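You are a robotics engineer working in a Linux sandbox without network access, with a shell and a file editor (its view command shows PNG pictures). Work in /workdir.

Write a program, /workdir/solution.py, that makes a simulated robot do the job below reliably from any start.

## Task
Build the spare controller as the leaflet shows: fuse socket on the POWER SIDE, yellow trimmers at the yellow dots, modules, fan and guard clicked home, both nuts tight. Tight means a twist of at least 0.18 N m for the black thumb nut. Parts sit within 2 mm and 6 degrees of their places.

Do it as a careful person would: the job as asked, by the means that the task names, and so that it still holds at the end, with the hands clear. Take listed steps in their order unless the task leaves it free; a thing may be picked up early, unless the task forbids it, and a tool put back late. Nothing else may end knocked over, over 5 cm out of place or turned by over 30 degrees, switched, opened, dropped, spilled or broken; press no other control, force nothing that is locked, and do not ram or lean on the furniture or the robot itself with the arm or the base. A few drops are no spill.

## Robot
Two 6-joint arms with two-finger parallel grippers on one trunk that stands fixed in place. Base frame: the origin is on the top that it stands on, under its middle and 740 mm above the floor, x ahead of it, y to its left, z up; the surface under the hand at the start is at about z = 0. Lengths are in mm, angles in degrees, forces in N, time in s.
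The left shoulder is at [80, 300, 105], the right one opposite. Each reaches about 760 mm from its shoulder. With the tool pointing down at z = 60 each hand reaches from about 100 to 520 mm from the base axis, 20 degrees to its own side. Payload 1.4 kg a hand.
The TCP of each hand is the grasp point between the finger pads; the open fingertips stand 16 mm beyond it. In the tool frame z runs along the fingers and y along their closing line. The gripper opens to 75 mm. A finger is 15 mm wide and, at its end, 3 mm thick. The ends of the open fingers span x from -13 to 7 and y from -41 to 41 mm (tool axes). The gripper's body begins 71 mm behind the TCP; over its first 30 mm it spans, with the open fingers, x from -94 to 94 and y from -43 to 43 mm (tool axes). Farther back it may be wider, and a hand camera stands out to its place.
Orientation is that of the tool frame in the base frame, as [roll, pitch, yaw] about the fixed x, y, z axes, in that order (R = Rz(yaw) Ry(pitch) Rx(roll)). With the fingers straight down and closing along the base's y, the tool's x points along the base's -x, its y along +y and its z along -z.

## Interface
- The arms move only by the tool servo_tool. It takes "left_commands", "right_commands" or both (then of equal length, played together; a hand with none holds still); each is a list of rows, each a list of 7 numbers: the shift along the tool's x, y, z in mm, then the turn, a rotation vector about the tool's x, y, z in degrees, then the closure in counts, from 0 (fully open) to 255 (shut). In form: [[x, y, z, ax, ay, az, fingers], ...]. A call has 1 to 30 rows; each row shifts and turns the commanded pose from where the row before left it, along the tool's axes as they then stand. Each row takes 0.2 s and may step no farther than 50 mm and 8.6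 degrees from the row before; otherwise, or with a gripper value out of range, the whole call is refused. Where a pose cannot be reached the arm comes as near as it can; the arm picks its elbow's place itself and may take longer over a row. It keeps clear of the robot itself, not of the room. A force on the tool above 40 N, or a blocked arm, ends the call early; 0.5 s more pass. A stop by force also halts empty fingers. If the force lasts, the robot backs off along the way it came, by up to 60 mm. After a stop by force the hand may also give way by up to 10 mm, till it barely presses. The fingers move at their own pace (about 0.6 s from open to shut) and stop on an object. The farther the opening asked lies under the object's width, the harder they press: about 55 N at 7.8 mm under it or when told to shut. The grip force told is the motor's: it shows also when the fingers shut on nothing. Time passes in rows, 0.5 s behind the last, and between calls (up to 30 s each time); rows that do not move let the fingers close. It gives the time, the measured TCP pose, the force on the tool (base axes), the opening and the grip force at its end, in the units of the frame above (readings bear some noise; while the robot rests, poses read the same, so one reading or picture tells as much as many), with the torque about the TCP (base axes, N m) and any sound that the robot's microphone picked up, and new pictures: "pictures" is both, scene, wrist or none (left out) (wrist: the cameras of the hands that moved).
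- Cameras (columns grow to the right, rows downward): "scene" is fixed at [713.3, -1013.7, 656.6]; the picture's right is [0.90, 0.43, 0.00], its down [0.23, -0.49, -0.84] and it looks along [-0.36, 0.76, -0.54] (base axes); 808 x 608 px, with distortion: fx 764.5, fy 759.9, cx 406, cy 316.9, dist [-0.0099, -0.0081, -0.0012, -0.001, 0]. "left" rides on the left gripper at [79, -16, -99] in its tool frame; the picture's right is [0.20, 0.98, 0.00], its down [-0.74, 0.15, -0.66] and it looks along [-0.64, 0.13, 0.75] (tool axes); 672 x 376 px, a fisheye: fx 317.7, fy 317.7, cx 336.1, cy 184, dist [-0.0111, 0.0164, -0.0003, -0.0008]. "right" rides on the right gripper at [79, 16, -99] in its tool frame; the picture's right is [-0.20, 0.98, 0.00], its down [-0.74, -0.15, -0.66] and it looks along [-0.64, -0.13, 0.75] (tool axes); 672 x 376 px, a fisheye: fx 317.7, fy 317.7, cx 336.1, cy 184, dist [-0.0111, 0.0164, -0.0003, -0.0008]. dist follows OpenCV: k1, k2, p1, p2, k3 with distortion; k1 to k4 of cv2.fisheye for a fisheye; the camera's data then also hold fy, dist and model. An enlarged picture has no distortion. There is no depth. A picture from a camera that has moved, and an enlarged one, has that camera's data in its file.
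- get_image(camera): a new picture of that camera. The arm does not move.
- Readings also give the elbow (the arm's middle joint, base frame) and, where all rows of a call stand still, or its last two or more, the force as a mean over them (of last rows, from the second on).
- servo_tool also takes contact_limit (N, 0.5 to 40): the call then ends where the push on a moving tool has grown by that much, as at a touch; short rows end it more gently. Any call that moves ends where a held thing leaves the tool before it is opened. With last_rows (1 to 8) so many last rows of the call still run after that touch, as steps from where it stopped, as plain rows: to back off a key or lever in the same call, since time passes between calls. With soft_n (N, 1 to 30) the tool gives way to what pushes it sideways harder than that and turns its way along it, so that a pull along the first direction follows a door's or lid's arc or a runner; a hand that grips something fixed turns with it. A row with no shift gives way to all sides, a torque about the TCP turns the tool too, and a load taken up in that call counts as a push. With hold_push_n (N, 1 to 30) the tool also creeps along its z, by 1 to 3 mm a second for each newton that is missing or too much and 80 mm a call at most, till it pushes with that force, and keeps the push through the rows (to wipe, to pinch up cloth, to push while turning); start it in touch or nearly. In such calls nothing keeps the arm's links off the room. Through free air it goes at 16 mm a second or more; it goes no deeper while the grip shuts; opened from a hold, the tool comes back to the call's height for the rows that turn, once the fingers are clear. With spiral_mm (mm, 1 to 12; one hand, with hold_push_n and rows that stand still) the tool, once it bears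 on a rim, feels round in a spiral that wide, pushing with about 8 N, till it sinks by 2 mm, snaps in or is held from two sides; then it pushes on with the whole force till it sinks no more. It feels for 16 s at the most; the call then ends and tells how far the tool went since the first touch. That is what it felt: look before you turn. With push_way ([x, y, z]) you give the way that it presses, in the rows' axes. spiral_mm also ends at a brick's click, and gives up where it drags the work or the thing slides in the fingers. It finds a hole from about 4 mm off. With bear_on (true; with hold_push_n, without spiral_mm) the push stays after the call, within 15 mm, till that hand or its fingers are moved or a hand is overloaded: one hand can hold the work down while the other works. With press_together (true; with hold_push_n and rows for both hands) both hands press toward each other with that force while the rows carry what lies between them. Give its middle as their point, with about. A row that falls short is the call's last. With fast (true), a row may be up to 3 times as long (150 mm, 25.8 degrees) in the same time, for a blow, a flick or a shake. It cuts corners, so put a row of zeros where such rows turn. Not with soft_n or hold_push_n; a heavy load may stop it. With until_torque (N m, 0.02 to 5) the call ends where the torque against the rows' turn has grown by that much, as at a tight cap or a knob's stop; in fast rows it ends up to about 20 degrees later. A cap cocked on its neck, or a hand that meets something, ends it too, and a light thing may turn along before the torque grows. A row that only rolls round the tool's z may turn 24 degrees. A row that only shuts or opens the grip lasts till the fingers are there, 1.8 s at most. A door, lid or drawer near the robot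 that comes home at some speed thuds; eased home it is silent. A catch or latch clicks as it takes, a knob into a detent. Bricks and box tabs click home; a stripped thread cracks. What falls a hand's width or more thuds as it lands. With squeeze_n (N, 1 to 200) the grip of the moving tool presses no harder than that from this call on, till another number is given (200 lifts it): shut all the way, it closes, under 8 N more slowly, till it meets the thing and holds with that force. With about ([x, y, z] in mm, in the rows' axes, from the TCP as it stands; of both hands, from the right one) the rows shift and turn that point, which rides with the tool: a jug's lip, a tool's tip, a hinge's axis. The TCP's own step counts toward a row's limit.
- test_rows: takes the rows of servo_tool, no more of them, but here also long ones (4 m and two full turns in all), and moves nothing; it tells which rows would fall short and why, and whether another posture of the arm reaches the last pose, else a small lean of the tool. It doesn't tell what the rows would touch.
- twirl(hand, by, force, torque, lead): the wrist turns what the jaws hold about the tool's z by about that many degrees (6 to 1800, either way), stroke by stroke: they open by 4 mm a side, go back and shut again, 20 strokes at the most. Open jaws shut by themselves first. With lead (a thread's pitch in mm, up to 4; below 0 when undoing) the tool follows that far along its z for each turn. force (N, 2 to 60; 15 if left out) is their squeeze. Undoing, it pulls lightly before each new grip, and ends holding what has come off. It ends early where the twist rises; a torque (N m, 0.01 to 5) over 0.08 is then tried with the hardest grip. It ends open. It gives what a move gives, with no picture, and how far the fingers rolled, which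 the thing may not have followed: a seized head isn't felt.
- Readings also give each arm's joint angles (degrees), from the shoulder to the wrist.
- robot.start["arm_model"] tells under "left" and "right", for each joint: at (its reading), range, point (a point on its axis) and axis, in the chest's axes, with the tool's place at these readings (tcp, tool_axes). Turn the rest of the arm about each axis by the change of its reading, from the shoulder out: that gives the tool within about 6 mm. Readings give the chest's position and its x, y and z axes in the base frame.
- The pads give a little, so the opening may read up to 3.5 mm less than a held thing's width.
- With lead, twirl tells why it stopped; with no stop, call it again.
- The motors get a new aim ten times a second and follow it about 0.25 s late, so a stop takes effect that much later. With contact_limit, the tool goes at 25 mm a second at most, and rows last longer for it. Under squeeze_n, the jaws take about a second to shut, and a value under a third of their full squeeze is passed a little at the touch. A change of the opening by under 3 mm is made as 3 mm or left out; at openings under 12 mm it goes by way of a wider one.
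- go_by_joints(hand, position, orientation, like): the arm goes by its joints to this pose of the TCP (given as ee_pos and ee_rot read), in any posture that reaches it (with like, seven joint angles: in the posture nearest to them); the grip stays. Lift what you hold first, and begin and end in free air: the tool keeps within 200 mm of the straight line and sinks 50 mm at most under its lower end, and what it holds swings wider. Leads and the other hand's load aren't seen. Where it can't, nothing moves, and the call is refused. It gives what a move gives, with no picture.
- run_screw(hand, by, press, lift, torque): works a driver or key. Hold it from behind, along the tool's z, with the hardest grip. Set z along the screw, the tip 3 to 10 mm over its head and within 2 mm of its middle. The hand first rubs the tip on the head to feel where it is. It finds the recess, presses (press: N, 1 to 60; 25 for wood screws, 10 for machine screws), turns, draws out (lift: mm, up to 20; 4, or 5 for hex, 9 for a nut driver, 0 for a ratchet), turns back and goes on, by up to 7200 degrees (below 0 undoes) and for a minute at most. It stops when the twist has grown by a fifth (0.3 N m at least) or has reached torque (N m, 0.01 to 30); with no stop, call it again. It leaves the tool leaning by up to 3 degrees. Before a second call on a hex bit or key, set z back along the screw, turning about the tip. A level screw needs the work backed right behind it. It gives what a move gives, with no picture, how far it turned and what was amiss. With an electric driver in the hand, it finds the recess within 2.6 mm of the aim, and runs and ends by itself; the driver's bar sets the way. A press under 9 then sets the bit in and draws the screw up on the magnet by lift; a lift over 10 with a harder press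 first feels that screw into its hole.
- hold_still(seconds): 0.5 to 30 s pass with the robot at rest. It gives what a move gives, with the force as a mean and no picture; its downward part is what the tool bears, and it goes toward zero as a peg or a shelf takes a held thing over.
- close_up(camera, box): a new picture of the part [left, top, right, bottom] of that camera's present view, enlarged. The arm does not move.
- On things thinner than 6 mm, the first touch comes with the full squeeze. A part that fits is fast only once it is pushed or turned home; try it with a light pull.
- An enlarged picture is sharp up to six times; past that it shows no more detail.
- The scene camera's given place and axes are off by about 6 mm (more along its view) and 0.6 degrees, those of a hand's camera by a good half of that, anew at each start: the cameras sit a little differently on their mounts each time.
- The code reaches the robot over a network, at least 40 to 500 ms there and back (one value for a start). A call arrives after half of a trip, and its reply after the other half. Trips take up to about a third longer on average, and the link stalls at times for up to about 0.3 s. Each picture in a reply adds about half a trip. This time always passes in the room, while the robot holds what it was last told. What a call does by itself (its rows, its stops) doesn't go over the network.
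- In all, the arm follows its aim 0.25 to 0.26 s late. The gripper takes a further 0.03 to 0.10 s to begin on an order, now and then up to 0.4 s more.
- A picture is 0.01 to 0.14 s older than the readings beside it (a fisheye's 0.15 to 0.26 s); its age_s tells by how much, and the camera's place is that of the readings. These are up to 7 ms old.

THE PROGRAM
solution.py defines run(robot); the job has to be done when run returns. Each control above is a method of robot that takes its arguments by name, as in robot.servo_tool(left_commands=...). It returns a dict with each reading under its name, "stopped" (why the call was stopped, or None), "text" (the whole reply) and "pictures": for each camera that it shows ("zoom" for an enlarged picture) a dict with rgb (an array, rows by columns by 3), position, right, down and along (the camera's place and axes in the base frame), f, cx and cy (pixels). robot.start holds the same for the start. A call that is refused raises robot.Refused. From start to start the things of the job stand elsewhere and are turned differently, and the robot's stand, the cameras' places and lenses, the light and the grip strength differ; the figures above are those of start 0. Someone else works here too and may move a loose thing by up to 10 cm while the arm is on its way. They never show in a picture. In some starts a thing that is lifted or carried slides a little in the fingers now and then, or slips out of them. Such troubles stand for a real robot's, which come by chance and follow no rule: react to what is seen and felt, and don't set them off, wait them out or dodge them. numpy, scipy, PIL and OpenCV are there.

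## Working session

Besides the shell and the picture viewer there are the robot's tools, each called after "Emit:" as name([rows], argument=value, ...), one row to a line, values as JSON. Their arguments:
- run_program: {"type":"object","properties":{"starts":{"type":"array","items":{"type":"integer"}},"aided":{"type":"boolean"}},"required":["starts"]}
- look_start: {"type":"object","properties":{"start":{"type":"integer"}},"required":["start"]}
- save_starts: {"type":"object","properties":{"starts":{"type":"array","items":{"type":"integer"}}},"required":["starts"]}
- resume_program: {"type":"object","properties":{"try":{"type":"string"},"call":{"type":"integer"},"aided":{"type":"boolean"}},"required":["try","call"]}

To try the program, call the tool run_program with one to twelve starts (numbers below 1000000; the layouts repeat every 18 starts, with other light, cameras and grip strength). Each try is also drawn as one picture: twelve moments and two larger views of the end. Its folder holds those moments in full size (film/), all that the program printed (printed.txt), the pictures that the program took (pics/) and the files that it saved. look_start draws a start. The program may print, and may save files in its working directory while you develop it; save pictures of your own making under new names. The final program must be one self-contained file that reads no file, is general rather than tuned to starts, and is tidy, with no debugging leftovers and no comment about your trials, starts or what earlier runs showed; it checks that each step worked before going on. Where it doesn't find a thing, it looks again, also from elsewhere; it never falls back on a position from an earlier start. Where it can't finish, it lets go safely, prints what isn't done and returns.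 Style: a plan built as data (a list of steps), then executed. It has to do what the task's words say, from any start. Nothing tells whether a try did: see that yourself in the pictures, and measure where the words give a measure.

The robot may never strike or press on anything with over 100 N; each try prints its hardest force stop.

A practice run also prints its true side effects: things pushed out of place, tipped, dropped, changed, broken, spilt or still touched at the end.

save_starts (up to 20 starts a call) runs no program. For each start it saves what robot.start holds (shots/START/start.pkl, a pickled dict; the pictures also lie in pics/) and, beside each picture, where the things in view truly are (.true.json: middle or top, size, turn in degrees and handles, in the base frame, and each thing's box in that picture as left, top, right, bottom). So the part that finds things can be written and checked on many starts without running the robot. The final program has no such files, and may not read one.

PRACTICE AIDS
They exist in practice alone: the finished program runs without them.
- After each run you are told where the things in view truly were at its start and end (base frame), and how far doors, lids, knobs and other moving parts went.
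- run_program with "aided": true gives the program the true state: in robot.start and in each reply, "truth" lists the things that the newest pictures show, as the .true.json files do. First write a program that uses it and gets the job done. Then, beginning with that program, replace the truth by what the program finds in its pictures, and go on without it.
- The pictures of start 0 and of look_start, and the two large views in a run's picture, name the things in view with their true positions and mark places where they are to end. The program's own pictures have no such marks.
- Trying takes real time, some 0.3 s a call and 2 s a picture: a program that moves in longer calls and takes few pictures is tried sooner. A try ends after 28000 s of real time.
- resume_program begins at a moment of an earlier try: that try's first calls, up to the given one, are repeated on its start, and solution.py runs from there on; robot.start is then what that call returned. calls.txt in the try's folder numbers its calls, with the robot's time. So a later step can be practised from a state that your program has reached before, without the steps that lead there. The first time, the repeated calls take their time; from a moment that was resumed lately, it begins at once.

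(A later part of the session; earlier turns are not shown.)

```bash
cd /workdir; cat src/h_plan.py src/i_move.py
```

```text
# ---------------------------------------------------------------- grips and routes

GRIP_STEP = 3
WRIST = rod(-44, 0, 55, (-260, -160), "other", 8)
GAP, TIGHT_GAP = 4.0, 1.6       # between an open finger and the part: as a rule, and where room is short


@cache
def hand_skin(side, opening):
    """Points on the hand, their normals, and the height by which each has to clear things."""
    near = Shape([solid for solid in fingers(opening) if solid.top[0, 2] > 0])
    far = Shape([solid for solid in fingers(opening) if solid.top[0, 2] < 0] + hand_body(side) + [WRIST])
    points, normals = map(np.concatenate, zip(near.skin(3), far.skin(7)))
    return points, normals, 0.7 + 0.02 * norm(points - (0, 0, 16), axis=1)


@cache
def crate(kind, margin):
    """Points on the box round a part, and their normals."""
    corners = kind.shape.corners
    return Shape([box(*zip(corners.min(0) - margin, corners.max(0) + margin), "any")]).skin(6)


@dataclass
class Grip:
    """The tool's pose in a part's frame, and the part's width between the fingers."""
    pose: np.ndarray
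    width: float
    clean: bool = True      # whether the fingers meet the part nowhere but on the pinch


@cache
def grips_on(kind):
    """For each pinch and either way round, a full circle of grips about the closing line."""
    grips = []
    for pinch, flip in itertools.product(kind.pinches, (1, -1)):
        window = np.array([pinch.x, pinch.y, pinch.z], float)
        middle, half, axis = window.mean(1), np.ptp(window, axis=1) / 2, np.eye(3)[pinch.axis]
        width = 2 * half[pinch.axis]
        skin = np.r_[hand_skin(1, round(width + 1, 1))[0], hand_skin(1, round(width + 2 * GAP))[0]]
        skin = skin[norm(skin, axis=1) < 2 * kind.shape.radius + 16]
        for angle in range(0, 360, GRIP_STEP):
            way = carry(spin(*axis * angle), np.roll(axis, 1))
            frame = np.eye(4)
            frame[:3, :3] = np.c_[np.cross(flip * axis, way), flip * axis, way]
            tip = middle + np.clip(2.5 * way, -1, 1) * (half - 5.25 * abs(frame[:3, 0]))
            frame = placed(frame, tip) @ pose(-FINGER_TIP)
            points = carry(frame, skin)
            points = points[norm(points - kind.shape.middle, axis=1) < kind.shape.radius, None]
            inside = (points > kind.shape.bounds[:, 0]) & (points < kind.shape.bounds[:, 1])
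            grips.append(Grip(frame, width, not inside.all(2).any()))
    return grips


def tilt_of(tools):
    return np.degrees(np.arccos(np.clip(-tools[..., 2, 2], -1, 1)))


@dataclass
class Room:
    """The room that one arm has for one part."""
    arm: Arm
    heights: np.ndarray

    def clearance(self, frames, points, normals, slack=0.0):
        """How far the points stay over everything, in each of these frames."""
        low = (normals @ frames[:, 2, :3].T).min(1) < -0.03
        world = carry(np.float32(frames), points[low])
        return (world[..., 2] - on_map(self.heights, world) - np.broadcast_to(slack, low.shape)[low]).min(1)

    def costs(self, tools, opening, headroom=0.0):
        """What it costs to come down to each of these tool poses; endless where the arm cannot."""
        leeway = self.arm.leeway(self.arm.solve(tools))
        if headroom:
            leeway = np.minimum(leeway, self.arm.leeway(self.arm.solve(moved(tools, headroom * UP))) + 2)
        costs, able = np.full(len(tools), np.inf), leeway > 3
        if able.any():
            clear = self.clearance(tools[able], *hand_skin(self.arm.side, round(opening)))
            cost = 0.02 * np.maximum(15 - leeway[able], 0) + 0.002 * tilt_of(tools[able])
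            costs[able] = np.where(clear > 0, cost, np.inf)
        return costs

    def table(self, frames, grips, gap, headroom=0.0):
        """The costs of all grips on a part in each of these frames, which differ only in place and yaw."""
        costs = np.full((len(frames), len(grips)), np.inf)
        for number, grip in enumerate(grips):
            tool = frames[0] @ grip.pose
            if abs(tool[2, 1]) < 0.6 and tilt_of(tool) < 62:
                costs[:, number] = self.costs(frames @ grip.pose, grip.width + 2 * gap, headroom)
        return costs


@dataclass
class Goal:
    """Where a part is to go, and how it may be held on the way down to there."""
    poses: list
    headroom: float
    tilt: float

    def costs(self, room, grips, give=0.0):
        """For each of the poses and each grip."""
        costs = []
        for frame in self.poses:
            tilts = tilt_of(frame @ np.array([grip.pose for grip in grips]))
            cost = room.table(moved(frame, give * UP)[None], grips, TIGHT_GAP, self.headroom)[0]
            costs.append(np.where(tilts <= self.tilt + 2 * give, cost + 0.01 * tilts, np.inf))
        return np.array(costs)


@dataclass
class Pick:
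    """How a part is to be taken hold of."""
    room: Room
    grip: Grip
    gap: float
    approach: np.ndarray    # the tool's pose in the part's frame before the fingers shut


@dataclass
class Drag:
    """How a part is to be drawn along by a fingertip on its top."""
    arm: Arm
    approach: np.ndarray
    shift: np.ndarray


def fingertip_on(point, attitudes):
    """Tool poses with the lowest edge of the shut fingers on a point."""
    edges = FINGER_TIP + (5.25, 2.8, 0) * np.clip(-3 * attitudes[..., 2, :3], -1, 1)
    tools = attitudes.copy()
    tools[..., :3, 3] = point - (attitudes[..., :3, :3] @ edges[..., None])[..., 0]
    return tools


def any_attitudes(random, count, tilt):
    """Tool attitudes that lean no farther than this."""
    first, lean, last = random.uniform(size=(3, count))
    return turning(2, 360 * first) @ turning(1, 180 - tilt * lean) @ turning(2, 360 * last)


class Route:
    """The cheapest chain of grips and stopovers that takes a thing to its goal."""

    def __init__(self, bench, thing, goal, random, direct=True, stops=120):
        self.thing, self.kind, self.random, self.grips = thing, thing.kind, random, grips_on(thing.kind)
        self.origin, self.rooms = thing.pose, [Room(arm, bench.heights(arm, thing)) for arm in bench.arms]
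        extras = np.where([grip.clean for grip in self.grips], 1.0, np.inf)
        extras = extras + [[0.7 * (not arm.calibrated)] for arm in bench.arms]
        self.stops = self.find_stops(bench, stops)
        tables = [self.table(frames) for frames in self.stops]
        picks = np.concatenate(tables) + extras
        drops = np.concatenate([self.with_leans(tables[0])] + tables[1:])
        places = np.concatenate(self.stops)[:, :2, 3]
        detours = sum(norm(places - end[:2, 3], axis=1) for end in (thing.pose, goal.poses[0])) / 2000
        values = finals = np.array([goal.costs(room, self.grips).min(0) for room in self.rooms])
        for _ in range(3):
            self.worth = np.minimum((picks + values).min((1, 2)), np.inf if direct else 9) + detours
            firsts = (drops + self.worth[:, None, None]).min(0)
            values = np.minimum(firsts, finals)
        self.values = (values if direct else firsts) + extras      # the cost from each arm and grip on

    def table(self, frames, gap=GAP):
        return np.stack([room.table(frames, self.grips, gap) for room in self.rooms], 1)

    def pick(self, whim):
        """The best first grip, or None. A whim lets chance have a say in the choice."""
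        thing, best, choice = self.thing, np.inf, None
        values = self.values + whim * self.random.uniform(size=(2, len(self.grips) // 10)).repeat(10, 1)
        for skew, gap, extra in ((0, GAP, 0), (0, TIGHT_GAP, 0.6), (15, 6, 1), (-15, 6, 1), (30, 8, 2), (-30, 8, 2)):
            if values.min() + extra < best:
                frame = pose(thing.middle) @ spin(z=skew) @ pose(-thing.middle) @ thing.pose
                totals = self.table(frame[None], gap)[0] + values + extra
                arm, number = np.unravel_index(totals.argmin(), totals.shape)
                if totals.min() < best:
                    grip = self.grips[number]
                    best, choice = totals.min(), Pick(self.rooms[arm], grip, gap, inv(thing.pose) @ frame @ grip.pose)
                    DEV("pick cost", data=best, quiet=None)
        return choice

    def drag(self):
        """The best way to draw the part to where it can be taken hold of, or None."""
        thing, count = self.thing, 120
        shifts = turning(2, self.random.uniform(0, 360, count))[:, :3, 0] * self.random.uniform(20, 90, (count, 1))
        frames = np.array([moved(thing.pose, shift) for shift in shifts])
        body = carry(thing.pose, crate(self.kind, -3)[0])
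        swept = body + np.linspace(0.3, 1.1, 9)[:, None, None] * shifts[:, None, None]
        bumps = (on_map(np.minimum(*(room.heights for room in self.rooms)), swept) > thing.foot + 2).mean((1, 2))
        costs = (self.table(frames) + self.values).min((1, 2)) + 30 * bumps
        top = carry(thing.pose, self.kind.shape.corners)[:, 2].max()
        attitudes = any_attitudes(self.random, 1500, 62)
        for number in np.argsort(costs)[:min(12, np.isfinite(costs).sum())]:
            shift, options = shifts[number], []
            point = np.r_[thing.middle[:2], top] + shift / norm(shift) * max(0.7 * self.kind.shape.radius - 10, 0)
            tools = fingertip_on(point, attitudes)
            for room in self.rooms:
                cost = sum(room.costs(moved(tools, share * shift), 0) for share in (0, 0.5, 1))
                options.append((cost.min() + (not room.arm.calibrated), room.arm, tools[cost.argmin()]))
            cost, arm, tool = min(options, key=lambda option: option[0])
            if cost < np.inf:
                return Drag(arm, inv(thing.pose) @ tool, shift)
        return None

    def find_stops(self, bench, count):
        """For each rest of the part, poses on bare bench."""
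        random = self.random
        taken = ~bench.bare | (np.minimum(*(room.heights for room in self.rooms)) > 0)
        space = cv2.distanceTransform(np.uint8(~taken), cv2.DIST_L2, 3)
        points = bench.one("base").middle[:2] + random.uniform(-420, 420, (60 * count, 2))
        size = np.ptp(self.kind.shape.corners, axis=0)
        points = points[on_map(space, points) > max(size[1] / 2 + 10, 30)][:10 * count]
        stops = []
        for rest in self.kind.rests:
            frames = turning(2, random.uniform(0, 360, len(points))) @ self.kind.resting(rest, np.zeros(2))
            frames[:, :2, 3] += points
            frames = frames[~on_map(taken, carry(frames, crate(self.kind, 10)[0][::5])).any(1)]
            stops.append(frames[random.permutation(len(frames))[:count]])
        return [frames for frames in stops if len(frames)]

    def lean_cost(self, lean):
        return 0.5 * (lean / max(self.kind.lean, 1)) ** 2

    def with_leans(self, costs):
        """A part that is let go with a lean needs only the room of the grip that is so much steeper."""
        circles = costs.reshape(costs.shape[:2] + (-1, 360 // GRIP_STEP))
        steps = int(self.kind.lean // GRIP_STEP)
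        return np.min([np.roll(circles, step, -1) + self.lean_cost(step * GRIP_STEP)
                       for step in range(-steps, steps + 1)], 0).reshape(costs.shape)

    def stopover(self, pick):
        """The best pose in which to let go of the part as it is held; for want of any, where it came from."""
        hold, best, choice = pick.room.arm.hold, np.inf, self.origin
        worths = np.split(self.worth, np.cumsum([len(frames) for frames in self.stops]))
        reach = int(self.kind.lean) + 2
        for (frames, worth), turn, lean in itertools.product(
                zip(self.stops, worths), self.kind.turns, range(-reach, reach + 1)):
            frames = frames @ turn @ inv(hold) @ spin(y=lean) @ hold
            frames[:, 2, 3] -= carry(frames[0], self.kind.shape.corners)[:, 2].min()
            tools = frames @ inv(hold)
            if tilt_of(tools[0]) < 65 and abs(tools[0, 2, 1]) < 0.3:
                costs = pick.room.costs(tools, pick.grip.width + 2 * GAP) + np.minimum(worth, 12) + self.lean_cost(lean)
                if costs.min() < best:
                    best, choice = costs.min(), frames[costs.argmin()]
                    DEV("stopover", data=np.r_[lean, tilt_of(tools[0]), best, choice[2, 2]], quiet=None)
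        return choice


# ---------------------------------------------------------------- moving about

HOVER = 40


class Mover:
    """Takes the arms from place to place, one at a time."""

    def __init__(self, robot):
        self.robot, self.random = Link(robot), np.random.default_rng(0)
        self.arms = [Arm(self.robot, name) for name in ("left", "right")]
        self.bench = Bench(self.arms)

    def other(self, arm):
        return self.arms[arm is self.arms[0]]

    def go(self, arm, path, **options):
        self.other(arm).command = None
        if not arm.follow(path, **options):
            raise Trouble(f"the {arm.name} arm was stopped: {arm.reply['stopped'] or 'out of reach'}")

    def swing(self, arm, joints):
        """Goes to high joints by way of the folded posture, which clears everything on the bench."""
        turn = np.eye(6)[0]
        start = arm.rise(arm.joints, np.clip(260 - arm.tool[2, 3], 1, 170))[::-7][::-1]
        self.go(arm, [*start, FOLDED + start[-1] * turn, FOLDED + joints * turn, joints])

    def park(self, arm, joints=None):
        joints = arm.parked if joints is None else joints
        if abs(arm.joints - joints).max() > 8:
            self.swing(arm, joints)

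    def headway(self, room, start, end):
        """The least height by which the hand and its load clear things between these joints."""
        arm = room.arm
        tools = arm.tool_at(np.linspace(start, end, 2 + int(abs(end - start).max() / 2)))
        opening = max(arm.opening, FULL_OPENING * (1 - arm.closure / 255))
        least = room.clearance(tools, *hand_skin(arm.side, round(opening))).min()
        return min(least, room.clearance(tools @ arm.hold, *crate(arm.held.kind, 0)).min()) if arm.held else least

    def travel(self, arm, joints):
        """Goes to these joints over everything, and as low as that allows."""
        self.park(self.other(arm))
        heights = np.maximum(self.bench.heights(arm), 10)
        room = Room(arm, cv2.dilate(heights, np.ones((25, 25))))
        if arm.tool[2, 3] > 250 and abs(arm.joints[0] - joints[0]) > 60:
            self.swing(arm, FOLDED + joints * np.eye(6)[0])
        ups, downs = arm.rise(arm.joints, 240), arm.rise(joints, 240)
        for up, down in sorted(itertools.product((0, 2, 4, 7, 11, 16, 22, 30), repeat=2), key=sum):
            if max(up, down) <= 2 * min(up, down) + 11 and self.headway(room, ups[up], downs[down]) > 14:
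                self.go(arm, ups[1:up + 1][::-3][::-1] + downs[down:0:-3] + [joints])
                break
        else:
            self.swing(arm, downs[-1])
            self.go(arm, downs[::-3])
        DEV("lag", data=arm.command - arm.read_joints)
        arm.relax()

    def vantage(self, arm, point, distance, slant=0, liking=None):
        """Joints from which the hand's camera looks down on a point, if it can at this slant; or None."""
        tools = any_attitudes(self.random, 3000, 70)
        rays = tools[:, :3, :3] @ carry(placed(arm.mount, (0, 0, 0)), (0, -0.22, 0.975))
        distances = distance * (1 + 1.5 * self.random.uniform(size=len(tools)) ** 3)
        tools[:, :3, 3] = point - rays * distances[:, None] - tools[:, :3, :3] @ arm.mount[:3, 3]
        joints = arm.solve(tools)
        costs = (4 + slant / 5) * abs(np.cos(np.radians(slant)) + rays[:, 2]) + 2 * distances / distance
        costs += norm(joints - arm.joints, axis=1) / 150 if liking is None else liking(joints)
        able = np.flatnonzero((arm.leeway(joints) > 6) & (rays[:, 2] < -0.55))
        room = Room(arm, cv2.dilate(self.bench.heights(arm), np.ones((15, 15))))
        for i in able[np.argsort(costs[able])]:
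            eye = point - rays[i] * distances[i]
            sight = np.linspace(eye, point - 40 * rays[i], 60)
            if self.headway(room, joints[i], joints[i]) > 20 and (on_map(room.heights, sight) < sight[:, 2] + 45).all():
                return joints[i]
        return None
```

```bash
cd /workdir; cat src/j_look.py src/k_handle.py
```

```text
# ---------------------------------------------------------------- looking

SPOTTING_ORDER = ("hood", "tray", "board", "rail", "fuse", "terminal block", "driver", "radio", "fan", "guard", "nut")


def lettering(view, base_pose):
    """How much more print the base's floor shows on its -y side than on its +y side."""
    def print_on(side):
        strip = np.stack(np.meshgrid(np.linspace(-36, 36, 144), side * np.linspace(19, 27, 16), [3]), -1)[:, :, 0]
        light = view.tones_at(view.project(carry(base_pose, strip)))[..., 0]
        return np.median(light.reshape(16, 9, 16).std((0, 2)))
    return print_on(-1) - print_on(1)


class Looker(Mover):
    """Keeps the knowledge of the bench up to date."""

    def __init__(self, robot):
        super().__init__(robot)
        self.calibration = None
        self.scene, self.scene_error = robot.start["pictures"]["scene"], np.eye(4)

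    def with_arms(self, view):
        for arm in self.arms:
            view.arms += arm.bodies(arm.joints)
            if arm.held:
                arm.held.pose = arm.tool @ arm.hold
        return view

    def picture(self, arm, point, radius):
        return self.with_arms(arm.view(point, radius))

    def overview(self, turn=PARKED[0]):
        """The scene camera's view, with the arms turned out of its way."""
        for arm in self.arms:
            self.park(arm, np.r_[turn * arm.side, (PARKED if turn > 120 else FOLDED)[1:]])
        view = self.with_arms(scene_view(self.robot))
        view.camera = self.scene_error @ view.camera
        return view

    def spot_all(self, view, close):
        for name in SPOTTING_ORDER:
            self.bench.spot(view, name, close)
        self.bench.chart(view)

    def get_bearings(self):
        """Finds the base, its POWER SIDE, the leaflet and the parts, and makes the cameras agree."""
        self.bench.things, self.scene_error = [], np.eye(4)
        for turn in (PARKED[0], 100, 60):
            view = self.overview(turn)
            self.bench.spot(view, "hood")
            self.bench.spot(view, "base")
            if self.bench.all("base"):
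                break
        else:
            raise Trouble("the base is not to be seen")
        base = self.bench.one("base")
        self.bench.veil(view, base)
        seen = view.refine(BASE, base.pose, (10, 3), 3).pose
        point = view.on_level(view.project(carry(seen, 10 * UP)), 10)[0]
        base.pose, base.seated = pose(point * (1, 1, 0), (0, 0, heading(seen[:3, 0]))), True
        self.bench.spot_leaflet(view)
        self.calibration = Calibration(self.arms, base.pose)
        side = self.calibrate(min(self.arms, key=lambda arm: norm(arm.foot - base.middle)))
        if abs(side) < 0.1:
            raise Trouble("the words POWER SIDE are not to be read")
        base.pose, base.error = base.pose @ spin(z=180 * (side < 0)), 1.5
        turn = aligning(point - view.eye, carry(base.pose, 10 * UP) - view.eye)
        self.scene_error = pose(view.eye) @ turn @ pose(-view.eye)
        view.camera, self.bench.things = self.scene_error @ view.camera, [base]
        self.bench.spot_leaflet(view)
        self.spot_all(view, close=False)
        self.survey(base.middle, 115)
        for name in ("hood", "board"):
            if self.bench.lacks(name):
                self.search(name)

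    def calibrate(self, arm):
        """Looks at the work from several sides; tells on which side the base's floor is lettered."""
        base, sides = self.bench.one("base"), []
        work = max((thing for thing in self.bench.things if thing.seated and thing.kind.floor),
                   key=lambda thing: thing.pose[2, 3])
        for roll, pitch in ((0, 170), (70, 150), (-70, 150), (0, 125), (40, 170), (-40, 135), (0, 150)):
            def liking(joints):
                return (abs(joints[:, 5] - roll) + abs(joints[:, 1:4].sum(1) - pitch)) / 30
            joints = self.vantage(arm, work.pose[:3, 3], 280, liking=liking)
            if joints is None:
                continue
            arm.open_to(30, now=False)
            self.travel(arm, joints)
            if not sides and not arm.find_mount():
                continue
            view = self.picture(arm, work.middle, 135 if sides else 190)
            self.bench.veil(view, work, base)
            guesses = [work.pose @ spin(z=yaw) for yaw in ((0,) if sides else range(-8, 9, 2))]
            fit = view.locate(work.kind, guesses, 25 if sides else 70, (20, 6), apart=1)
            DEV("calibrate", view, [(work.kind.shape, fit)], offset(fit.pose, work.pose))
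            if fit.score > GOOD_FIT:
                sides.append(lettering(view, fit.pose))
                found = self.calibration.add(arm, fit.pose @ inv(work.pose) @ base.pose, fit.spread)
                change = nearest(base.kind, found, base.pose) @ inv(base.pose)
                self.scene_error = change @ self.scene_error
                for thing in self.bench.things:
                    thing.pose = change @ thing.pose
                DEV("trim", None, [], np.r_[arm.trim, sum(sides)])
            if len(sides) == 4:
                break
        arm.calibrated = len(sides) > 1
        if not arm.calibrated:
            raise Trouble(f"the {arm.name} hand's camera does not find the {work.kind.name}")
        return sum(sides)

    def face(self, point, distance, slant=0):
        """Brings a hand's camera over a point; gives that arm, or None if neither gets there."""
        for arm in sorted(self.arms, key=lambda arm: (not arm.calibrated, norm(arm.foot - point))):
            joints = self.vantage(arm, point, distance, slant)
            if joints is not None:
                if not arm.calibrated:
                    self.calibrate(arm)
                arm.open_to(FULL_OPENING, now=False)
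                self.travel(arm, joints)
                return arm
        return None

    def survey(self, point, radius):
        """Looks down on a place with a hand's camera, and finds all loose things there anew."""
        arm, bench = self.face(point, 1.2 * radius + 110), self.bench
        if arm is None:
            return
        view = self.picture(arm, point, radius)
        bench.veil(view, *bench.loose())
        shown = [thing for thing in bench.loose() if view.outline(thing.kind.shape, thing.pose, 100)[-1] > 0.8]
        bench.things = [thing for thing in bench.things if thing not in shown]
        self.spot_all(view, close=True)
        for thing in shown:
            if bench.lacks(thing.kind.name) and not bench.taken(thing):
                bench.veil(view)
                fit = view.locate(thing.kind, [thing.pose], 12, (6, 6, 4, 4, 4, 6))
                if fit.score > GOOD_FIT:
                    bench.put(thing, fit.pose)
                if fit.score > GOOD_FIT or not on_map(bench.bare, thing.middle):
                    thing.error = 1.5 if fit.score > GOOD_FIT else max(thing.error, 5.0)
                    bench.things.append(thing)
        DEV("survey", view, [(t.kind.shape, Fit(t.pose)) for t in self.bench.loose()], point)

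    def search(self, name):
        """Looks for a loose part: from afar, then with the hands' cameras wherever the bench is not bare."""
        bench, base = self.bench, self.bench.one("base")
        self.spot_all(self.overview(), close=False)
        doubt = cv2.blur(np.float32(~bench.bare & (bench.heights(self.arms[0]) < 10)), (151, 151))
        grid = carry(base.pose, [(x, y, 0) for x in range(-480, 481, 160) for y in range(-320, 321, 160)])
        grid = [point for point in grid if on_map(doubt, point) > 0]
        for point in sorted(grid, key=lambda point: norm(point - base.middle) / 1000 - min(on_map(doubt, point), 0.2)):
            if bench.loose(name):
                break
            self.survey(point, 135)
        if not bench.loose(name):
            raise Trouble(f"the {name} is nowhere to be found")

    def find(self, name, point):
        """The loose part of a kind that is nearest to a point, as a close look shows it."""
        bench = self.bench
        for _ in range(5):
            if not bench.loose(name):
                self.search(name)
            thing = min(bench.loose(name), key=lambda each: norm(each.middle - point))
            point, thing.error = thing.middle, max(thing.error, 5.0)
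            self.survey(point, thing.kind.shape.radius + 65)
            found = [each for each in bench.loose(name) if norm(each.middle - point) < 40 and each.error < 2]
            if found:
                return min(found, key=lambda each: norm(each.middle - point))
            bench.things = [each for each in bench.things if each is not thing]
            self.survey(point, 150)
        raise Trouble(f"the {name} is not to be made out")

    def sight(self, arm, thing, reach, spread):
        """The pose of a thing as this hand's camera sees it from where it is."""
        view = self.picture(arm, thing.middle, 1.1 * thing.kind.shape.radius + reach)
        self.bench.veil(view, thing)
        fit = max(view.locate(thing.kind, [thing.pose], reach, spread),
                  view.refine(thing.kind.shape, thing.pose, spread, 2.5), key=lambda each: each.score)
        DEV("sight " + thing.kind.name, view, [(thing.kind.shape, fit)], offset(thing.pose, fit.pose))
        if fit.score < GOOD_FIT:
            raise Trouble(f"the {thing.kind.name} is not where it was")
        return fit.pose

    def watch(self, thing, host):
        """The pose of a thing in the frame of its host, as the scene camera sees the two."""
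        view = self.with_arms(scene_detail(self.robot, self.scene, host.middle, host.kind.shape.radius + 15))
        view.camera = self.scene_error @ view.camera
        self.bench.veil(view, host)
        under = view.refine(host.kind.shape, host.pose, (3, 0.7), 3)
        self.bench.veil(view, thing, host)
        over = view.refine(thing.kind.shape, under.pose @ inv(host.pose) @ thing.pose, (2, 0.7), 4)
        DEV("watch " + thing.kind.name, view, [(thing.kind.shape, over), (host.kind.shape, under)], np.r_[offset(host.pose, under.pose), offset(inv(host.pose) @ thing.pose, inv(under.pose) @ over.pose)])
        if min(under.score, over.score) < 0.7 * GOOD_FIT:
            raise Trouble(f"the {thing.kind.name} is not to be made out over the {host.kind.name}")
        return inv(under.pose) @ over.pose


# ---------------------------------------------------------------- handling

class Handler(Looker):
    """Picks parts up and sets them down."""

    def lift(self, arm, height):
        self.go(arm, arm.rise(arm.joints, height)[1:], stride=10)

    def reach_for(self, arm, thing, approach, opening):
        """Hovers over a thing; gives the joints that approach it as it is seen from there, or None."""
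        if not arm.calibrated:
            self.calibrate(arm)
        arm.open_to(opening, now=False)
        self.travel(arm, arm.above(thing.pose @ approach, HOVER))
        seen = self.sight(arm, thing, 20, (10, 10, 6, 2, 2, 4))
        joints = arm.solve(seen @ approach)
        if arm.leeway(joints) < 0 or norm((seen - thing.pose)[:2, 3]) > 14:
            self.bench.put(thing, seen)
            return None
        return joints

    def pick(self, thing, pick):
        """Takes a thing up; False if it turns out to lie too far from where it was thought to."""
        arm, width = pick.room.arm, pick.grip.width
        joints = self.reach_for(arm, thing, pick.approach, width + 2 * pick.gap + 6)
        if joints is None:
            return False
        arm.open_to(width + 2 * pick.gap, now=False)
        path = arm.rise(joints, HOVER)
        self.go(arm, path[:1:-1], stride=12)
        arm.settle(path[2], 0.8)
        self.go(arm, path[1::-1], stride=5)
        DEV("at grip", data=np.r_[offset(arm.tool, arm.tool_at(joints)), tilt_of(arm.tool), arm.tool[2, 0]])
        arm.settle(joints, 1.0, 1)
        arm.open_to(0)
        DEV("shut", data=np.r_[arm.opening, width, offset(arm.tool, arm.tool_at(joints))])
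        if not -4.5 < arm.opening - width < 2:
            raise Trouble(f"the fingers missed the {thing.kind.name}")
        miss = offset(np.eye(4), inv(arm.tool) @ arm.tool_at(joints)) * (1, 0, 1, 0, 1, 0)
        arm.held, arm.hold = thing, pose(miss[:3], miss[3:]) @ inv(pick.grip.pose)
        self.lift(arm, HOVER)
        self.sense_hold(arm)
        return True

    def touch(self, arm, tool):
        """Sets the shut fingers on what lies under them at this pose."""
        arm.open_to(0)
        path = arm.rise(arm.solve(tool), HOVER)
        self.go(arm, path[:0:-1], stride=12)
        arm.settle(path[1], 0.8)
        self.touch_down(arm, tool)

    def drag(self, thing, drag):
        """Draws a thing along the bench under a fingertip."""
        arm = drag.arm
        joints = self.reach_for(arm, thing, drag.approach, 40)
        if joints is not None:
            self.touch(arm, arm.tool_at(joints))
            start = arm.tool
            arm.bear_down(4, drag.shift)
            DEV("dragged", data=np.r_[offset(start, arm.tool), drag.shift, arm.read("ft_force")])
            thing.pose = moved(thing.pose, (arm.tool - start)[:3, 3] * (1, 1, 0))
            self.lift(arm, HOVER)

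    def sense_hold(self, arm):
        """Measures how the part sits between the fingers."""
        thing, shape, tool = arm.held, arm.held.kind.shape, arm.tool
        if arm.opening < 2:
            raise Trouble(f"the {thing.kind.name} has slipped out")
        middle = carry(arm.hold, shape.middle)
        view = self.picture(arm, carry(tool, middle), shape.radius + 8)
        view.blockers = view.arms
        across = np.cross((0, 1, 0), middle - arm.mount[:3, 3])
        fits = []
        for slides, pivots in (((0, -1, 1, -2.5, 2.5), (0,)), (range(-9, 10, 3), (-16, -8, 0, 8, 16))):
            for slide, pivot in itertools.product(slides, pivots):
                guess = tool @ pose(middle + slide * across / norm(across), (0, pivot, 0)) @ pose(-middle) @ arm.hold
                fit = view.refine(shape, guess, (2, 0.7, 2, 1.5, 2.5, 1.5), 2.2, 400, tool)
                fits.append((fit.score - 0.006 * abs(slide) - 0.003 * abs(pivot), fit))
            fit = max(fits, key=lambda each: each[0])[1]
            if fit.score > GOOD_FIT:
                break
        DEV("hold " + thing.kind.name, view, [(shape, fit)], np.r_[offset(arm.hold @ pose(shape.middle), inv(arm.tool) @ fit.pose @ pose(shape.middle)), arm.opening])
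        if fit.score < 0.7 * GOOD_FIT:
            raise Trouble(f"the {thing.kind.name} has slipped")
        arm.hold = inv(tool) @ fit.pose

    def touch_down(self, arm, tool):
        """Lowers the hand to a pose, and on till it or its load rests on something."""
        for depth in (8, 16, 24):
            target = moved(tool, -depth * UP)
            free = arm.follow([arm.solve(target)], stride=3, contact_limit=6)
            DEV("touch", data=np.r_[depth, offset(tool, arm.tool), arm.read("ft_force")])
            if not free or arm.tool[2, 3] - target[2, 3] > 5:
                break

    def let_go(self, arm):
        thing, width = arm.held, arm.opening
        arm.relax()
        thing.pose, arm.held = arm.tool @ arm.hold, None
        arm.open_to(max(width + 2 * GAP + 1, 13))
        self.lift(arm, HOVER)

    def set_down(self, arm, frame):
        thing = arm.held
        DEV("set down", data=frame[:3, 3])
        self.travel(arm, arm.above(frame @ inv(arm.hold), 22))
        with suppress(Trouble):
            self.sense_hold(arm)
        tool = frame @ inv(arm.hold)
        self.touch_down(arm, tool if arm.leeway(arm.solve(tool)) > 0 else moved(arm.tool, -22 * UP))
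        self.let_go(arm)
        self.bench.put(thing, thing.pose)
        thing.error = 4.0
```

```bash
cd /workdir; cat src/l_fit.py src/m_job.py; cat dev/lib.py dev/full.py tmp/s.sh tmp/sub.py
```

```text
# ---------------------------------------------------------------- fitting

STUD_SHOULDER = 51.6        # from this height down, the studs fill the holes of board and hood
NUT_TORQUE, THREAD_PITCH, WINDING_STEP, NUT_OPENING = 0.42, 0.85, 7.5, 38
NUT_GRIP = pose(5 * UP) @ spin(x=180) @ pose(-FINGER_TIP)


@dataclass
class Step:
    """One part to be fitted."""
    title: str
    part: str
    host: str               # what it goes on
    seat: tuple             # its place in the host's frame
    fasten: str             # how it goes home: it rests, clicks or screws
    mouth: float            # how far above its place it first meets what guides it
    headroom: float         # how far above its place it clears everything
    tilt: float = 6         # how far the hand may lean
    watched: bool = False   # whether it hides its host from the hand's camera


def module(title, part, socket):
    return Step(title, part, "board", (*socket, BOARD_TOP), "click", SOCKET_TOP - BOARD_TOP, 30)


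PLAN = [
    Step("board", "board", "base", (0, 0, POST_TOP), "rest", STUD_SHOULDER - POST_TOP, 70, tilt=25),
    *[module(f"driver {number}", "driver", socket) for number, socket in enumerate(DRIVER_SOCKETS, 1)],
    module("radio", "radio", RADIO_SOCKET),
    module("terminal block", "terminal block", TERMINAL_SOCKET),
    module("fuse", "fuse", FUSE_SOCKET),
    Step("hood", "hood", "base", (0, 0, RIM), "rest", STUD_SHOULDER - RIM - HOOD_TOP + 3, 62, tilt=25, watched=True),
    Step("fan", "fan", "hood", (0, 0, HOOD_TOP), "click", 9.7, 22, tilt=10),
    Step("guard", "guard", "hood", (0, 0, HOOD_TOP + 14.5), "click", 6, 22, tilt=10),
    *[Step(f"nut {number}", "nut", "hood", (x, 0, HOOD_TOP), "screw", STUD_TOP - RIM - HOOD_TOP, 30, tilt=1)
      for number, x in enumerate(both(STUD_X), 1)],
]


class Misfit(Trouble):
    """A part lies on its seat in a way that only taking it off again can mend."""


class Fitter(Handler):
    """Puts a held part on its seat, and fastens it."""

    def seat(self, step):
        return self.bench.one(step.host).pose @ pose(step.seat)

    def goal(self, step):
        return Goal([self.seat(step) @ turn for turn in KINDS[step.part].turns], step.headroom, step.tilt)

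    def over(self, arm, seat, height):
        """The joints that hold the part at a height over its seat."""
        return arm.solve(seat @ pose(height * UP) @ inv(arm.hold))

    def height(self, arm, seat):
        return (inv(seat) @ arm.tool @ arm.hold)[2, 3]

    def lower(self, arm, seat, start, end):
        heights = np.linspace(start, end, 1 + int(np.ceil(abs(start - end) / 4)))
        self.go(arm, [self.over(arm, seat, height) for height in heights], stride=6)

    def look_again(self, arm, step, seat):
        """Measures the hold, and gives the seat as it is seen from where the hand is."""
        host = self.bench.one(step.host)
        self.sense_hold(arm)
        if step.watched:
            seen = upright(arm.tool @ arm.hold @ inv(self.watch(arm.held, host)))
        else:
            seen = self.sight(arm, host, 6, (2, 0.7))
        seat = nearest(KINDS[step.part], seen @ pose(step.seat), seat)
        DEV("line up", data=offset(np.eye(4), inv(seat) @ arm.tool @ arm.hold))
        return seat

    def enter(self, arm, step, seat):
        """Takes the part into its mouth, and gives its seat."""
        self.travel(arm, self.over(arm, seat, step.headroom))
        for height in (step.mouth + 22, step.mouth + 4):
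            if height < step.headroom - 8:
                seat = self.look_again(arm, step, seat)
                self.lower(arm, seat, self.height(arm, seat), height)
        catch = step.mouth
        for attempt in range(5):
            seat = self.look_again(arm, step, seat)
            catch = max(catch, self.height(arm, seat) - 8)
            self.lower(arm, seat, catch + 4, catch + 2.5)
            arm.settle(self.over(arm, seat, catch + 2.5), 0.7)
            DEV("before", data=offset(np.eye(4), inv(seat) @ arm.tool @ arm.hold))
            self.lower(arm, seat, catch, step.mouth - 6.5)
            DEV("enter", data=np.r_[offset(np.eye(4), inv(seat) @ arm.tool @ arm.hold), arm.read("ft_force")])
            inside = step.mouth - min(3, step.mouth / 2)
            if step.watched or attempt % 2 and self.height(arm, seat) > inside:
                arm.bear_down(8, spiral_mm=4)
                DEV("spiral", data=np.r_[offset(np.eye(4), inv(seat) @ arm.tool @ arm.hold), arm.read("ft_force")])
            if self.height(arm, seat) < inside or self.robot.clicked:
                return seat
            catch = max(self.height(arm, seat), step.mouth)
            self.lower(arm, seat, catch + 7, catch + 4)
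        raise Trouble(f"the {step.part} does not go in")

    def offer(self, arm, step, seat):
        """Takes the held part down onto its seat, as far as it goes."""
        self.robot.clicked = False
        seat = self.enter(arm, step, seat)
        if step.fasten == "click":
            for force in (18, 24):
                if not self.robot.clicked:
                    arm.bear_down(force)
                    DEV("pushed", data=np.r_[offset(np.eye(4), inv(seat) @ arm.tool @ arm.hold), force, arm.read("ft_force")])
        else:
            height = self.height(arm, seat)
            self.lower(arm, seat, height, min(height, 5))
            self.touch_down(arm, seat @ inv(arm.hold))

    def misfit(self, arm, step, thing):
        """How far a part is seen to be from its place, less what an error along the line of sight explains."""
        seen = thing.pose = self.sight(arm, thing, 6, (2, 2, 3, 2, 2, 3))
        seat = nearest(thing.kind, self.sight(arm, self.bench.one(step.host), 6, (2, 0.7)) @ pose(step.seat), seen)
        miss, ray = offset(np.eye(4), inv(seat) @ seen), carry(inv(seat) @ arm.tool, arm.mount[:3, 3])
        ray /= norm(ray)
        return miss - np.r_[ray, 0, 0, 0] * (miss[:2] @ ray[:2]) / (ray[:2] @ ray[:2] + 0.3)

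    def check(self, arm, step, thing, rise):
        """Makes sure, if need be from several sides, that a part is over its place and no higher than this."""
        for look in range(3):
            if look or step.watched:
                arm = self.face(thing.middle, 150 + thing.kind.shape.radius, slant=50 if step.watched else 30) or arm
            with suppress(Trouble):
                miss = self.misfit(arm, step, thing)
                DEV("CHECK " + step.title, data=miss)
                if norm(miss[:2]) < 3 and -3.5 < miss[2] < rise and norm(miss[3:5]) < 6:
                    return
        raise Misfit(f"the {step.part} does not sit in its place")

    def rest(self, arm, step, thing):
        self.check(arm, step, thing, 2.5)

    def click(self, arm, step, thing):
        """Presses on the part with the shut fingers, unless it has been heard to click already."""
        if self.robot.clicked:
            return
        self.check(arm, step, thing, step.mouth + 1)
        top = carry(thing.pose, thing.kind.shape.corners[:, 2].max() * UP)
        tools = fingertip_on(top, any_attitudes(self.random, 2000, 15))
        costs = Room(arm, self.bench.heights(arm, thing)).costs(tools, 0) + 0.02 * tilt_of(tools)
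        costs += norm(np.nan_to_num(arm.solve(tools)) - arm.joints, axis=1) / 200
        joints = self.reach_for(arm, thing, inv(thing.pose) @ tools[costs.argmin()], 40)
        if joints is None:
            raise Trouble(f"the {step.part} cannot be pressed")
        self.touch(arm, arm.tool_at(joints))
        for force in (18, 24, 30):
            if not self.robot.clicked:
                arm.bear_down(force)
                DEV("poked", data=np.r_[offset(arm.tool_at(joints), arm.tool), force, arm.read("ft_force")])
        if not self.robot.clicked:
            arm.send([np.r_[-3 * UP @ arm.tool[:3, :3], 0, 0, 0]] * 8)
            DEV("rammed", data=np.r_[offset(arm.tool_at(joints), arm.tool), force, arm.read("ft_force")])
        arm.relax()
        self.lift(arm, HOVER)
        if not self.robot.clicked:
            raise Misfit(f"the {step.part} does not click home")

    def longest_stroke(self, arm, nut):
        """Grips in a nut's frame that turn it clockwise, from a pair of its flats on, as far as the arm can."""
        grips = turning(2, -np.arange(0, 600, WINDING_STEP)) @ NUT_GRIP
        tools = upright(nut.pose) @ grips
        joints = arm.solve(tools)
        able = np.isfinite(Room(arm, self.bench.heights(arm, nut)).costs(tools, NUT_OPENING)) & (arm.leeway(joints) > 7)
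        return max((grips[first:first + np.argmin(np.r_[able[first:first + 31], False])]
                    for first in range(0, 48, round(45 / WINDING_STEP))), key=len)

    def stroke(self, arm, nut):
        """Takes a new grip on a nut and turns it; tells whether it has come tight."""
        grips = self.longest_stroke(arm, nut)
        start = upright(nut.pose) @ grips[0]
        arm.open_to(NUT_OPENING)
        if norm((arm.tool - start)[:3, 3]) < 12:
            back = arm.rolled(start)
            self.go(arm, arm.solve(start @ turning(2, np.linspace(back, 0, 2 + int(abs(back) / WINDING_STEP)))))
        else:
            self.travel(arm, arm.above(start, 20))
        nut.pose = upright(nearest(nut.kind, self.sight(arm, nut, 6, (2, 2, 2, 1, 1, 8)), nut.pose))
        tools = nut.pose @ grips
        self.go(arm, [arm.solve(tools[0])], stride=6)
        arm.settle(arm.solve(tools[0]), 1.0, 1)
        arm.open_to(0)
        if abs(arm.opening - 24.5) > 3:
            raise Trouble("the fingers missed the nut")
        path = [joints for joints in arm.solve(moved(tools[1:], -3 * UP)) if arm.leeway(joints) > 0]
        arm.follow(path, until_torque=0.6 * NUT_TORQUE)
        DEV("stroke", data=np.r_[len(path), arm.read("moment")[2] * 100, arm.read("ft_force"), arm.joints[5], arm.opening, nut.pose[:3, 3]])
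        for joints in path:
            if joints[5] > arm.joints[5] + 3 and arm.read("moment")[2] < NUT_TORQUE:
                self.go(arm, [joints])
                DEV("notch", data=np.r_[arm.read("moment")[2] * 100, arm.read("ft_force"), arm.joints[5], arm.opening])
        turned = arm.rolled(tools[0])
        nut.pose = nut.pose @ pose(-THREAD_PITCH * turned / 360 * UP, (0, 0, -turned))
        return arm.read("moment")[2] >= NUT_TORQUE

    def screw(self, arm, step, nut):
        """Winds a nut down until it is tight on its seat."""
        self.check(arm, step, nut, step.mouth - 2)
        arm = max(self.arms, key=lambda each: len(self.longest_stroke(each, nut)) + 12 * (each is arm))
        if not arm.calibrated:
            self.calibrate(arm)
        if not any(self.stroke(arm, nut) for _ in range(30)):
            raise Trouble("the nut does not come tight")
        arm.relax()
        arm.open_to(NUT_OPENING)
        self.lift(arm, 25)
        try:
            self.check(arm, step, nut, 3.5)
        except Misfit as misfit:
            raise Trouble("the nut binds above its seat") from misfit


# ---------------------------------------------------------------- the job

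ATTEMPTS = 7


class Job(Fitter):
    """Works through the plan, and starts a step afresh when something goes wrong in it."""

    def __init__(self, robot):
        super().__init__(robot)
        self.troubles = 0
        self.journey = None     # the route and the pick of the part that was taken last
        self.offered = None     # the arm and the part, from when that is let go on its seat until it is fast

    def take(self, thing, goal, direct):
        """Does the first stage of a thing's way to the goal; gives the arm if that then holds it."""
        route = Route(self.bench, thing, goal, self.random, direct)
        for _ in range(3):
            pick = route.pick(whim=0.4 * self.troubles)
            if pick is None:
                drag = route.drag()
                if drag is None:
                    raise Trouble(f"the {thing.kind.name} cannot be taken hold of")
                DEV("drag " + thing.kind.name + " " + drag.arm.name, data=np.r_[drag.shift, tilt_of(thing.pose @ drag.approach), thing.middle])
                return self.drag(thing, drag)
            DEV("route " + thing.kind.name + " " + pick.room.arm.name, data=np.r_[LAST[0], pick.gap, pick.grip.width, tilt_of(thing.pose @ pick.approach), thing.middle])
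            self.journey = route, pick
            if self.pick(thing, pick):
                return pick.room.arm
        raise Trouble(f"the {thing.kind.name} does not lie where it seems to")

    def put_aside(self, arm):
        route, pick = self.journey
        self.set_down(arm, route.stopover(pick))

    def fetch(self, step):
        """Gets a part for this step into a hand, held so that it can be fitted; gives arm and seat."""
        goal, point = self.goal(step), self.seat(step)[:3, 3]
        for _ in range(7):
            thing = self.find(step.part, point)
            arm = self.take(thing, goal, direct=True)
            if arm:
                pick = self.journey[1]
                costs = goal.costs(pick.room, [Grip(inv(arm.hold), pick.grip.width)], give=1.5)[:, 0]
                if costs.min() < np.inf:
                    return arm, goal.poses[costs.argmin()]
                self.put_aside(arm)
            point = thing.middle
        raise Trouble(f"the {step.part} cannot be brought into a fit hold")

    def clear_way(self, step):
        """Takes out whatever else lies in or on the work."""
        base = self.bench.one("base")
        for _ in range(12):
            strays = [thing for thing in self.bench.loose() if base.spans(thing.middle) and thing.kind.name != step.part]
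            if not strays:
                return
            thing = self.find(strays[0].kind.name, strays[0].middle)
            later = next(each for each in PLAN if each.part == thing.kind.name)
            seat = base.pose @ pose((*later.seat[:2], 30))
            goal = Goal([seat @ turn for turn in thing.kind.turns], later.headroom, later.tilt)
            if base.spans(thing.middle) and (arm := self.take(thing, goal, direct=False)):
                self.put_aside(arm)
        raise Trouble("the work cannot be cleared")

    def fit(self, step):
        if self.offered is None:
            self.clear_way(step)
            arm, seat = self.fetch(step)
            checkpoint(self, step.title + " held")
            self.offer(arm, step, seat)
            self.offered = arm, arm.held
            self.let_go(arm)
            checkpoint(self, step.title + " offered")
        arm, thing = self.offered
        getattr(self, step.fasten)(arm, step, thing)
        thing.pose, thing.seated, thing.error = nearest(thing.kind, self.seat(step), thing.pose), True, 1.0
        self.offered = None
        checkpoint(self, step.title + " done")

    def recover(self):
        """Empties the hands and takes them clear."""
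        for arm in self.arms:
            thing = arm.held
            if arm.tool[2, 3] > 250 and not thing:
                continue
            arm.command = None
            arm.send([np.zeros(6)])
            if thing and arm.opening > 2:
                self.lift(arm, 25)
                self.put_aside(arm)
                continue
            if thing:
                thing.pose, arm.held = arm.tool @ arm.hold, None
                thing.pose, thing.error = moved(thing.pose, -thing.foot * UP), 20.0
            arm.open_to(max(arm.opening + 2 * GAP, 13))
            self.lift(arm, HOVER)

    def persist(self, title, action, *arguments):
        """Tries an action until it works; False if it never does."""
        for self.troubles in range(ATTEMPTS):
            try:
                if self.troubles:
                    self.recover()
                action(*arguments)
                return True
            except Exception as trouble:
                print(f"{title}: {trouble}")
                DEV("TROUBLE " + title, data=trouble_text(trouble))
                if isinstance(trouble, Misfit):
                    self.offered = None
        return False

    def withdraw(self):
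        with suppress(Exception):
            self.recover()
        for arm in self.arms:
            if arm.held:
                self.touch_down(arm, moved(arm.tool, -(arm.tool @ arm.hold)[2, 3] * UP))
                self.let_go(arm)
            self.park(arm)

    def work(self, plan):
        """Does the steps in their order; gives those that are not done."""
        if not self.persist("getting bearings", self.get_bearings):
            return plan
        checkpoint(self, "bearings")
        for number, step in enumerate(plan):
            if not self.persist(step.title, self.fit, step):
                return plan[number:]
        return []


def run(robot):
    job = Job(robot)
    left = job.work(PLAN)
    with suppress(Exception):
        job.withdraw()
    print("Not done: " + ", ".join(step.title for step in left) if left else "The controller is built.")
"""loads the source pieces into one namespace"""
import glob,os,re,time
T0=time.time()
def source(upto='z'):
    return ''.join(open(f).read() for f in sorted(glob.glob('/workdir/src/*.py')) if os.path.basename(f)[0]<=upto)
COUNT=[0]; LAST=[0]; LOG=[]
def DEV(tag,view=None,fits=(),data=None,quiet=False):
    if quiet is None: LAST[0]=data; return
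    if tag=='set down': data=np.r_[data,LAST[0]]
    txt=tag+' '+' '.join(f'{f.edges:.2f}x{f.paints:.2f}/{f.shown:.2f}' for s,f in fits if f.spread is not None or len(fits)==1)
    n=COUNT[0]
    if view is not None and not quiet and os.path.basename(os.getcwd())!='workdir':
        os.makedirs('v',exist_ok=True)
        cv2.imwrite(f'v/{n:04d}_{tag.replace(" ","_")}.jpg',draw(view,[(s,f.pose,c) for (s,f),c in zip(fits,[(0,255,255),(0,0,255)]+[(0,255,255)]*20)],1,f'{n} '+txt),[1,88])
        pickle.dump(dict(n=n,tag=tag,lens=view.lens,camera=view.camera,grey=view.grey,fits=[(NAMEOF.get(id(s)),f.pose) for s,f in fits],blockers=[(NAMEOF.get(id(s),s.solids),p) for s,p in view.blockers if s is not BACKDROP and s is not STAND and s not in ARM_LINKS],jpg=cv2.imencode('.jpg',np.uint8(view.rgb.clip(0,255)),[1,96])[1]),open(f'v/{n:04d}.pkl','wb'))
    line=f'{n} {txt} '+(f'[wall {time.time()-T0:.0f} cpu {time.process_time():.0f}] ' if tag.startswith('CHECKP') else '')+('' if data is None else data if isinstance(data,str) else np.array2string(np.asarray(data,float),precision=1 if np.abs(data).max()>20 else 2,separator=' '))
    if os.path.basename(os.getcwd())!='workdir': open('log.txt','a').write(line+'\n')
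    elif not quiet: print(line)
exec(compile(source(os.environ.get('UPTO','z')),'solution_src','exec'))
import pickle,sys,time,json
np.set_printoptions(precision=2,suppress=True,linewidth=200)
def draw(v,items,sc=1.0,txt=''):
    im=cv2.resize(np.uint8(v.rgb[...,::-1].clip(0,255)),None,fx=sc,fy=sc,interpolation=cv2.INTER_AREA if sc<1 else cv2.INTER_CUBIC)
    for shape,T,col in items:
        e,s,a,p,_=v.outline(shape,T,2500)
        if len(e)==0: continue
        px=(v.project(carry(T,shape.edge_points(e,s,carry(inv(T),v.eye))))+.5)*sc-.5
        for u,w in np.round(px).astype(int):
            if 0<=w<im.shape[0] and 0<=u<im.shape[1]: im[w,u]=col
    for k,t in enumerate(txt.split('\n')): cv2.putText(im,t,(3,13+14*k),0,.45,(255,255,255),1)
    return im
def mont(ims, cols, out='/workdir/tmp/a.png'):
    h=max(i.shape[0] for i in ims); w=max(i.shape[1] for i in ims)
    M=np.zeros(((len(ims)+cols-1)//cols*h,cols*w,3),np.uint8)
    for k,i in enumerate(ims):
        r,c=divmod(k,cols); M[r*h:r*h+i.shape[0],c*w:c*w+i.shape[1]]=i
    cv2.imwrite(out,M)
def readT(r,h):
    T=pose(r[h+'_ee_pos']); T[:3,:3]=Rotation.from_euler('xyz',r[h+'_ee_rot'],degrees=True).as_matrix(); return T
def whites(start):
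    d=pickle.load(open(f'/workdir/shots/{start}/start.pkl','rb'))
    return {c:grey_tone(p['rgb']) for c,p in d['pictures'].items()}
def truth(start):
    seen={}
    for c in ['scene','left','right']:
        for t in json.load(open(f'/workdir/shots/{start%18}/pics/000_{c}.true.json'))['things']: seen[(t['name'],tuple(t['centre']))]=t
    return list(seen.values())

NAMEOF={id(k.shape):n for n,k in KINDS.items()}
def load_view(run,n):
    d=pickle.load(open(f'{run}/v/{n:04d}.pkl','rb')); K=d['lens']
    v=View(dict(rgb=cv2.imdecode(d['jpg'],1),f=K[0,0],cx=K[0,2]+.5,cy=K[1,2]+.5),d['camera'],d['grey'])
    v.blockers=[(KINDS[s].shape if isinstance(s,str) else Shape(s),p) for s,p in d['blockers']]
    return v,d['fits']
class Counted:
    """counts the calls, and logs what was heard"""
    def __init__(s,robot): s.robot=robot; s.start=robot.start; s.Refused=robot.Refused
    def __getattr__(s,name):
        f=getattr(s.robot,name)
        def call(**k):
            r=f(**k); COUNT[0]+=1
            open('replies.txt','a').write(f'--- {COUNT[0]} {name} { {a:(b if not a.endswith("commands") else len(b)) for a,b in k.items()} }\n{r["text"]}\n')
            if name not in('close_up','get_image'):
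                x=[l for l in r['text'].split('\n') if not re.match(r'(time_s|(left|right)_[a-z_ ]+:|chest|(left|right) joints allow)',l) and l.strip()]
                if x or r['stopped']: DEV('   >',data=name+' '+' | '.join(x)[:330]+(f" STOPPED {r['stopped']}"[:150] if r['stopped'] else ''))
            return r
        return call
def trouble_text(e):
    import traceback
    if isinstance(e,Trouble): return str(e)[:200]+' @ '+'>'.join(f.name for f in traceback.extract_tb(e.__traceback__))
    return 'EXC '+''.join(traceback.format_exception(e))[-1500:]
def checkpoint(job,tag):
    for a in job.arms: a.reply={k:v for k,v in a.reply.items() if k!='pictures'}
    b=job.bench; seen,bare=b.seen,b.bare; b.seen,b.bare=np.packbits(seen),np.packbits(bare)
    j=job.journey
    if not any(a.held for a in job.arms): job.journey=None
    job.was_clicked=job.robot.clicked
    class P(pickle.Pickler):
        def persistent_id(s,o): return o.name if isinstance(o,Kind) else 'LINK' if isinstance(o,Link) else None
    import gzip
    os.makedirs('c',exist_ok=True)
    with gzip.open(f'c/{COUNT[0]}.pkl','wb',1) as f: P(f).dump(job)
    b.seen,b.bare=seen,bare; job.journey=j
    DEV('CHECKPOINT '+tag,data=f"t={max(a.reply['time_s'] for a in job.arms):.0f}")
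def restore(run,n,robot=None):
    import gzip
    link=Link(Counted(robot)) if robot else None
    class U(pickle.Unpickler):
        def persistent_load(s,p): return link if p=='LINK' else KINDS[p]
    f=f'/workdir/runs/{run}/c/{n}.pkl'
    job=U(gzip.open(f,'rb') if open(f,'rb').read(2)==b'\x1f\x8b' else open(f,'rb')).load(); b=job.bench; COUNT[0]=n
    b.seen,b.bare=[np.unpackbits(x).reshape(MAP_SIZE[::-1])>0 for x in(b.seen,b.bare)]; job.robot=link
    for a in job.arms: a.robot=link
    if link: link.clicked=getattr(job,'was_clicked',False)
    for k,v in dict(troubles=0,journey=None,offered=None).items():
        if not hasattr(job,k): setattr(job,k,v)
    if not hasattr(job,'scene'): job.scene=pickle.load(open('/workdir/shots/11/start.pkl','rb'))['pictures']['scene']
    return job
def steps_left(job):
    done={n:sum(t.seated for t in job.bench.all(n)) for n in KINDS}; out=[]
    for st in PLAN:
        if done[st.part]: done[st.part]-=1
        else: out.append(st)
    return out
def go_on(job,upto=None):
    for st in steps_left(job)[:upto]:
        if not job.persist(st.title,job.fit,st): print('FAILED',st.title); return False
    return True
import sys; sys.path.insert(0,'/workdir/dev')
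import lib
def run(robot):
    lib.run(lib.Counted(robot))
    lib.DEV('END',data=f'maxrss {__import__("resource").getrusage(0).ru_maxrss//1024} MB wall {lib.time.time()-lib.T0:.0f} cpu {lib.time.process_time():.0f}')
#!/bin/bash
# summary of runs: s.sh 034
for d in /workdir/runs/$1*; do echo "== $(basename $d) layout $(( ${d##*start} % 18 ))"; grep -E 'TROUBLE|END|EXC|Error|drag' $d/log.txt | cut -c1-${2:-220}; grep -E 'CHECKPOINT .*(done|bearings)' $d/log.txt | awk '{printf "%s:%s%s ", $1,$3,($4=="done"||$3=="bearings")?"":$4}'; echo; done
def sub(f,a,b):
    f='/workdir/src/'+f; s=open(f).read(); assert s.count(a)==1,(f,a,s.count(a)); open(f,'w').write(s.replace(a,b))
```

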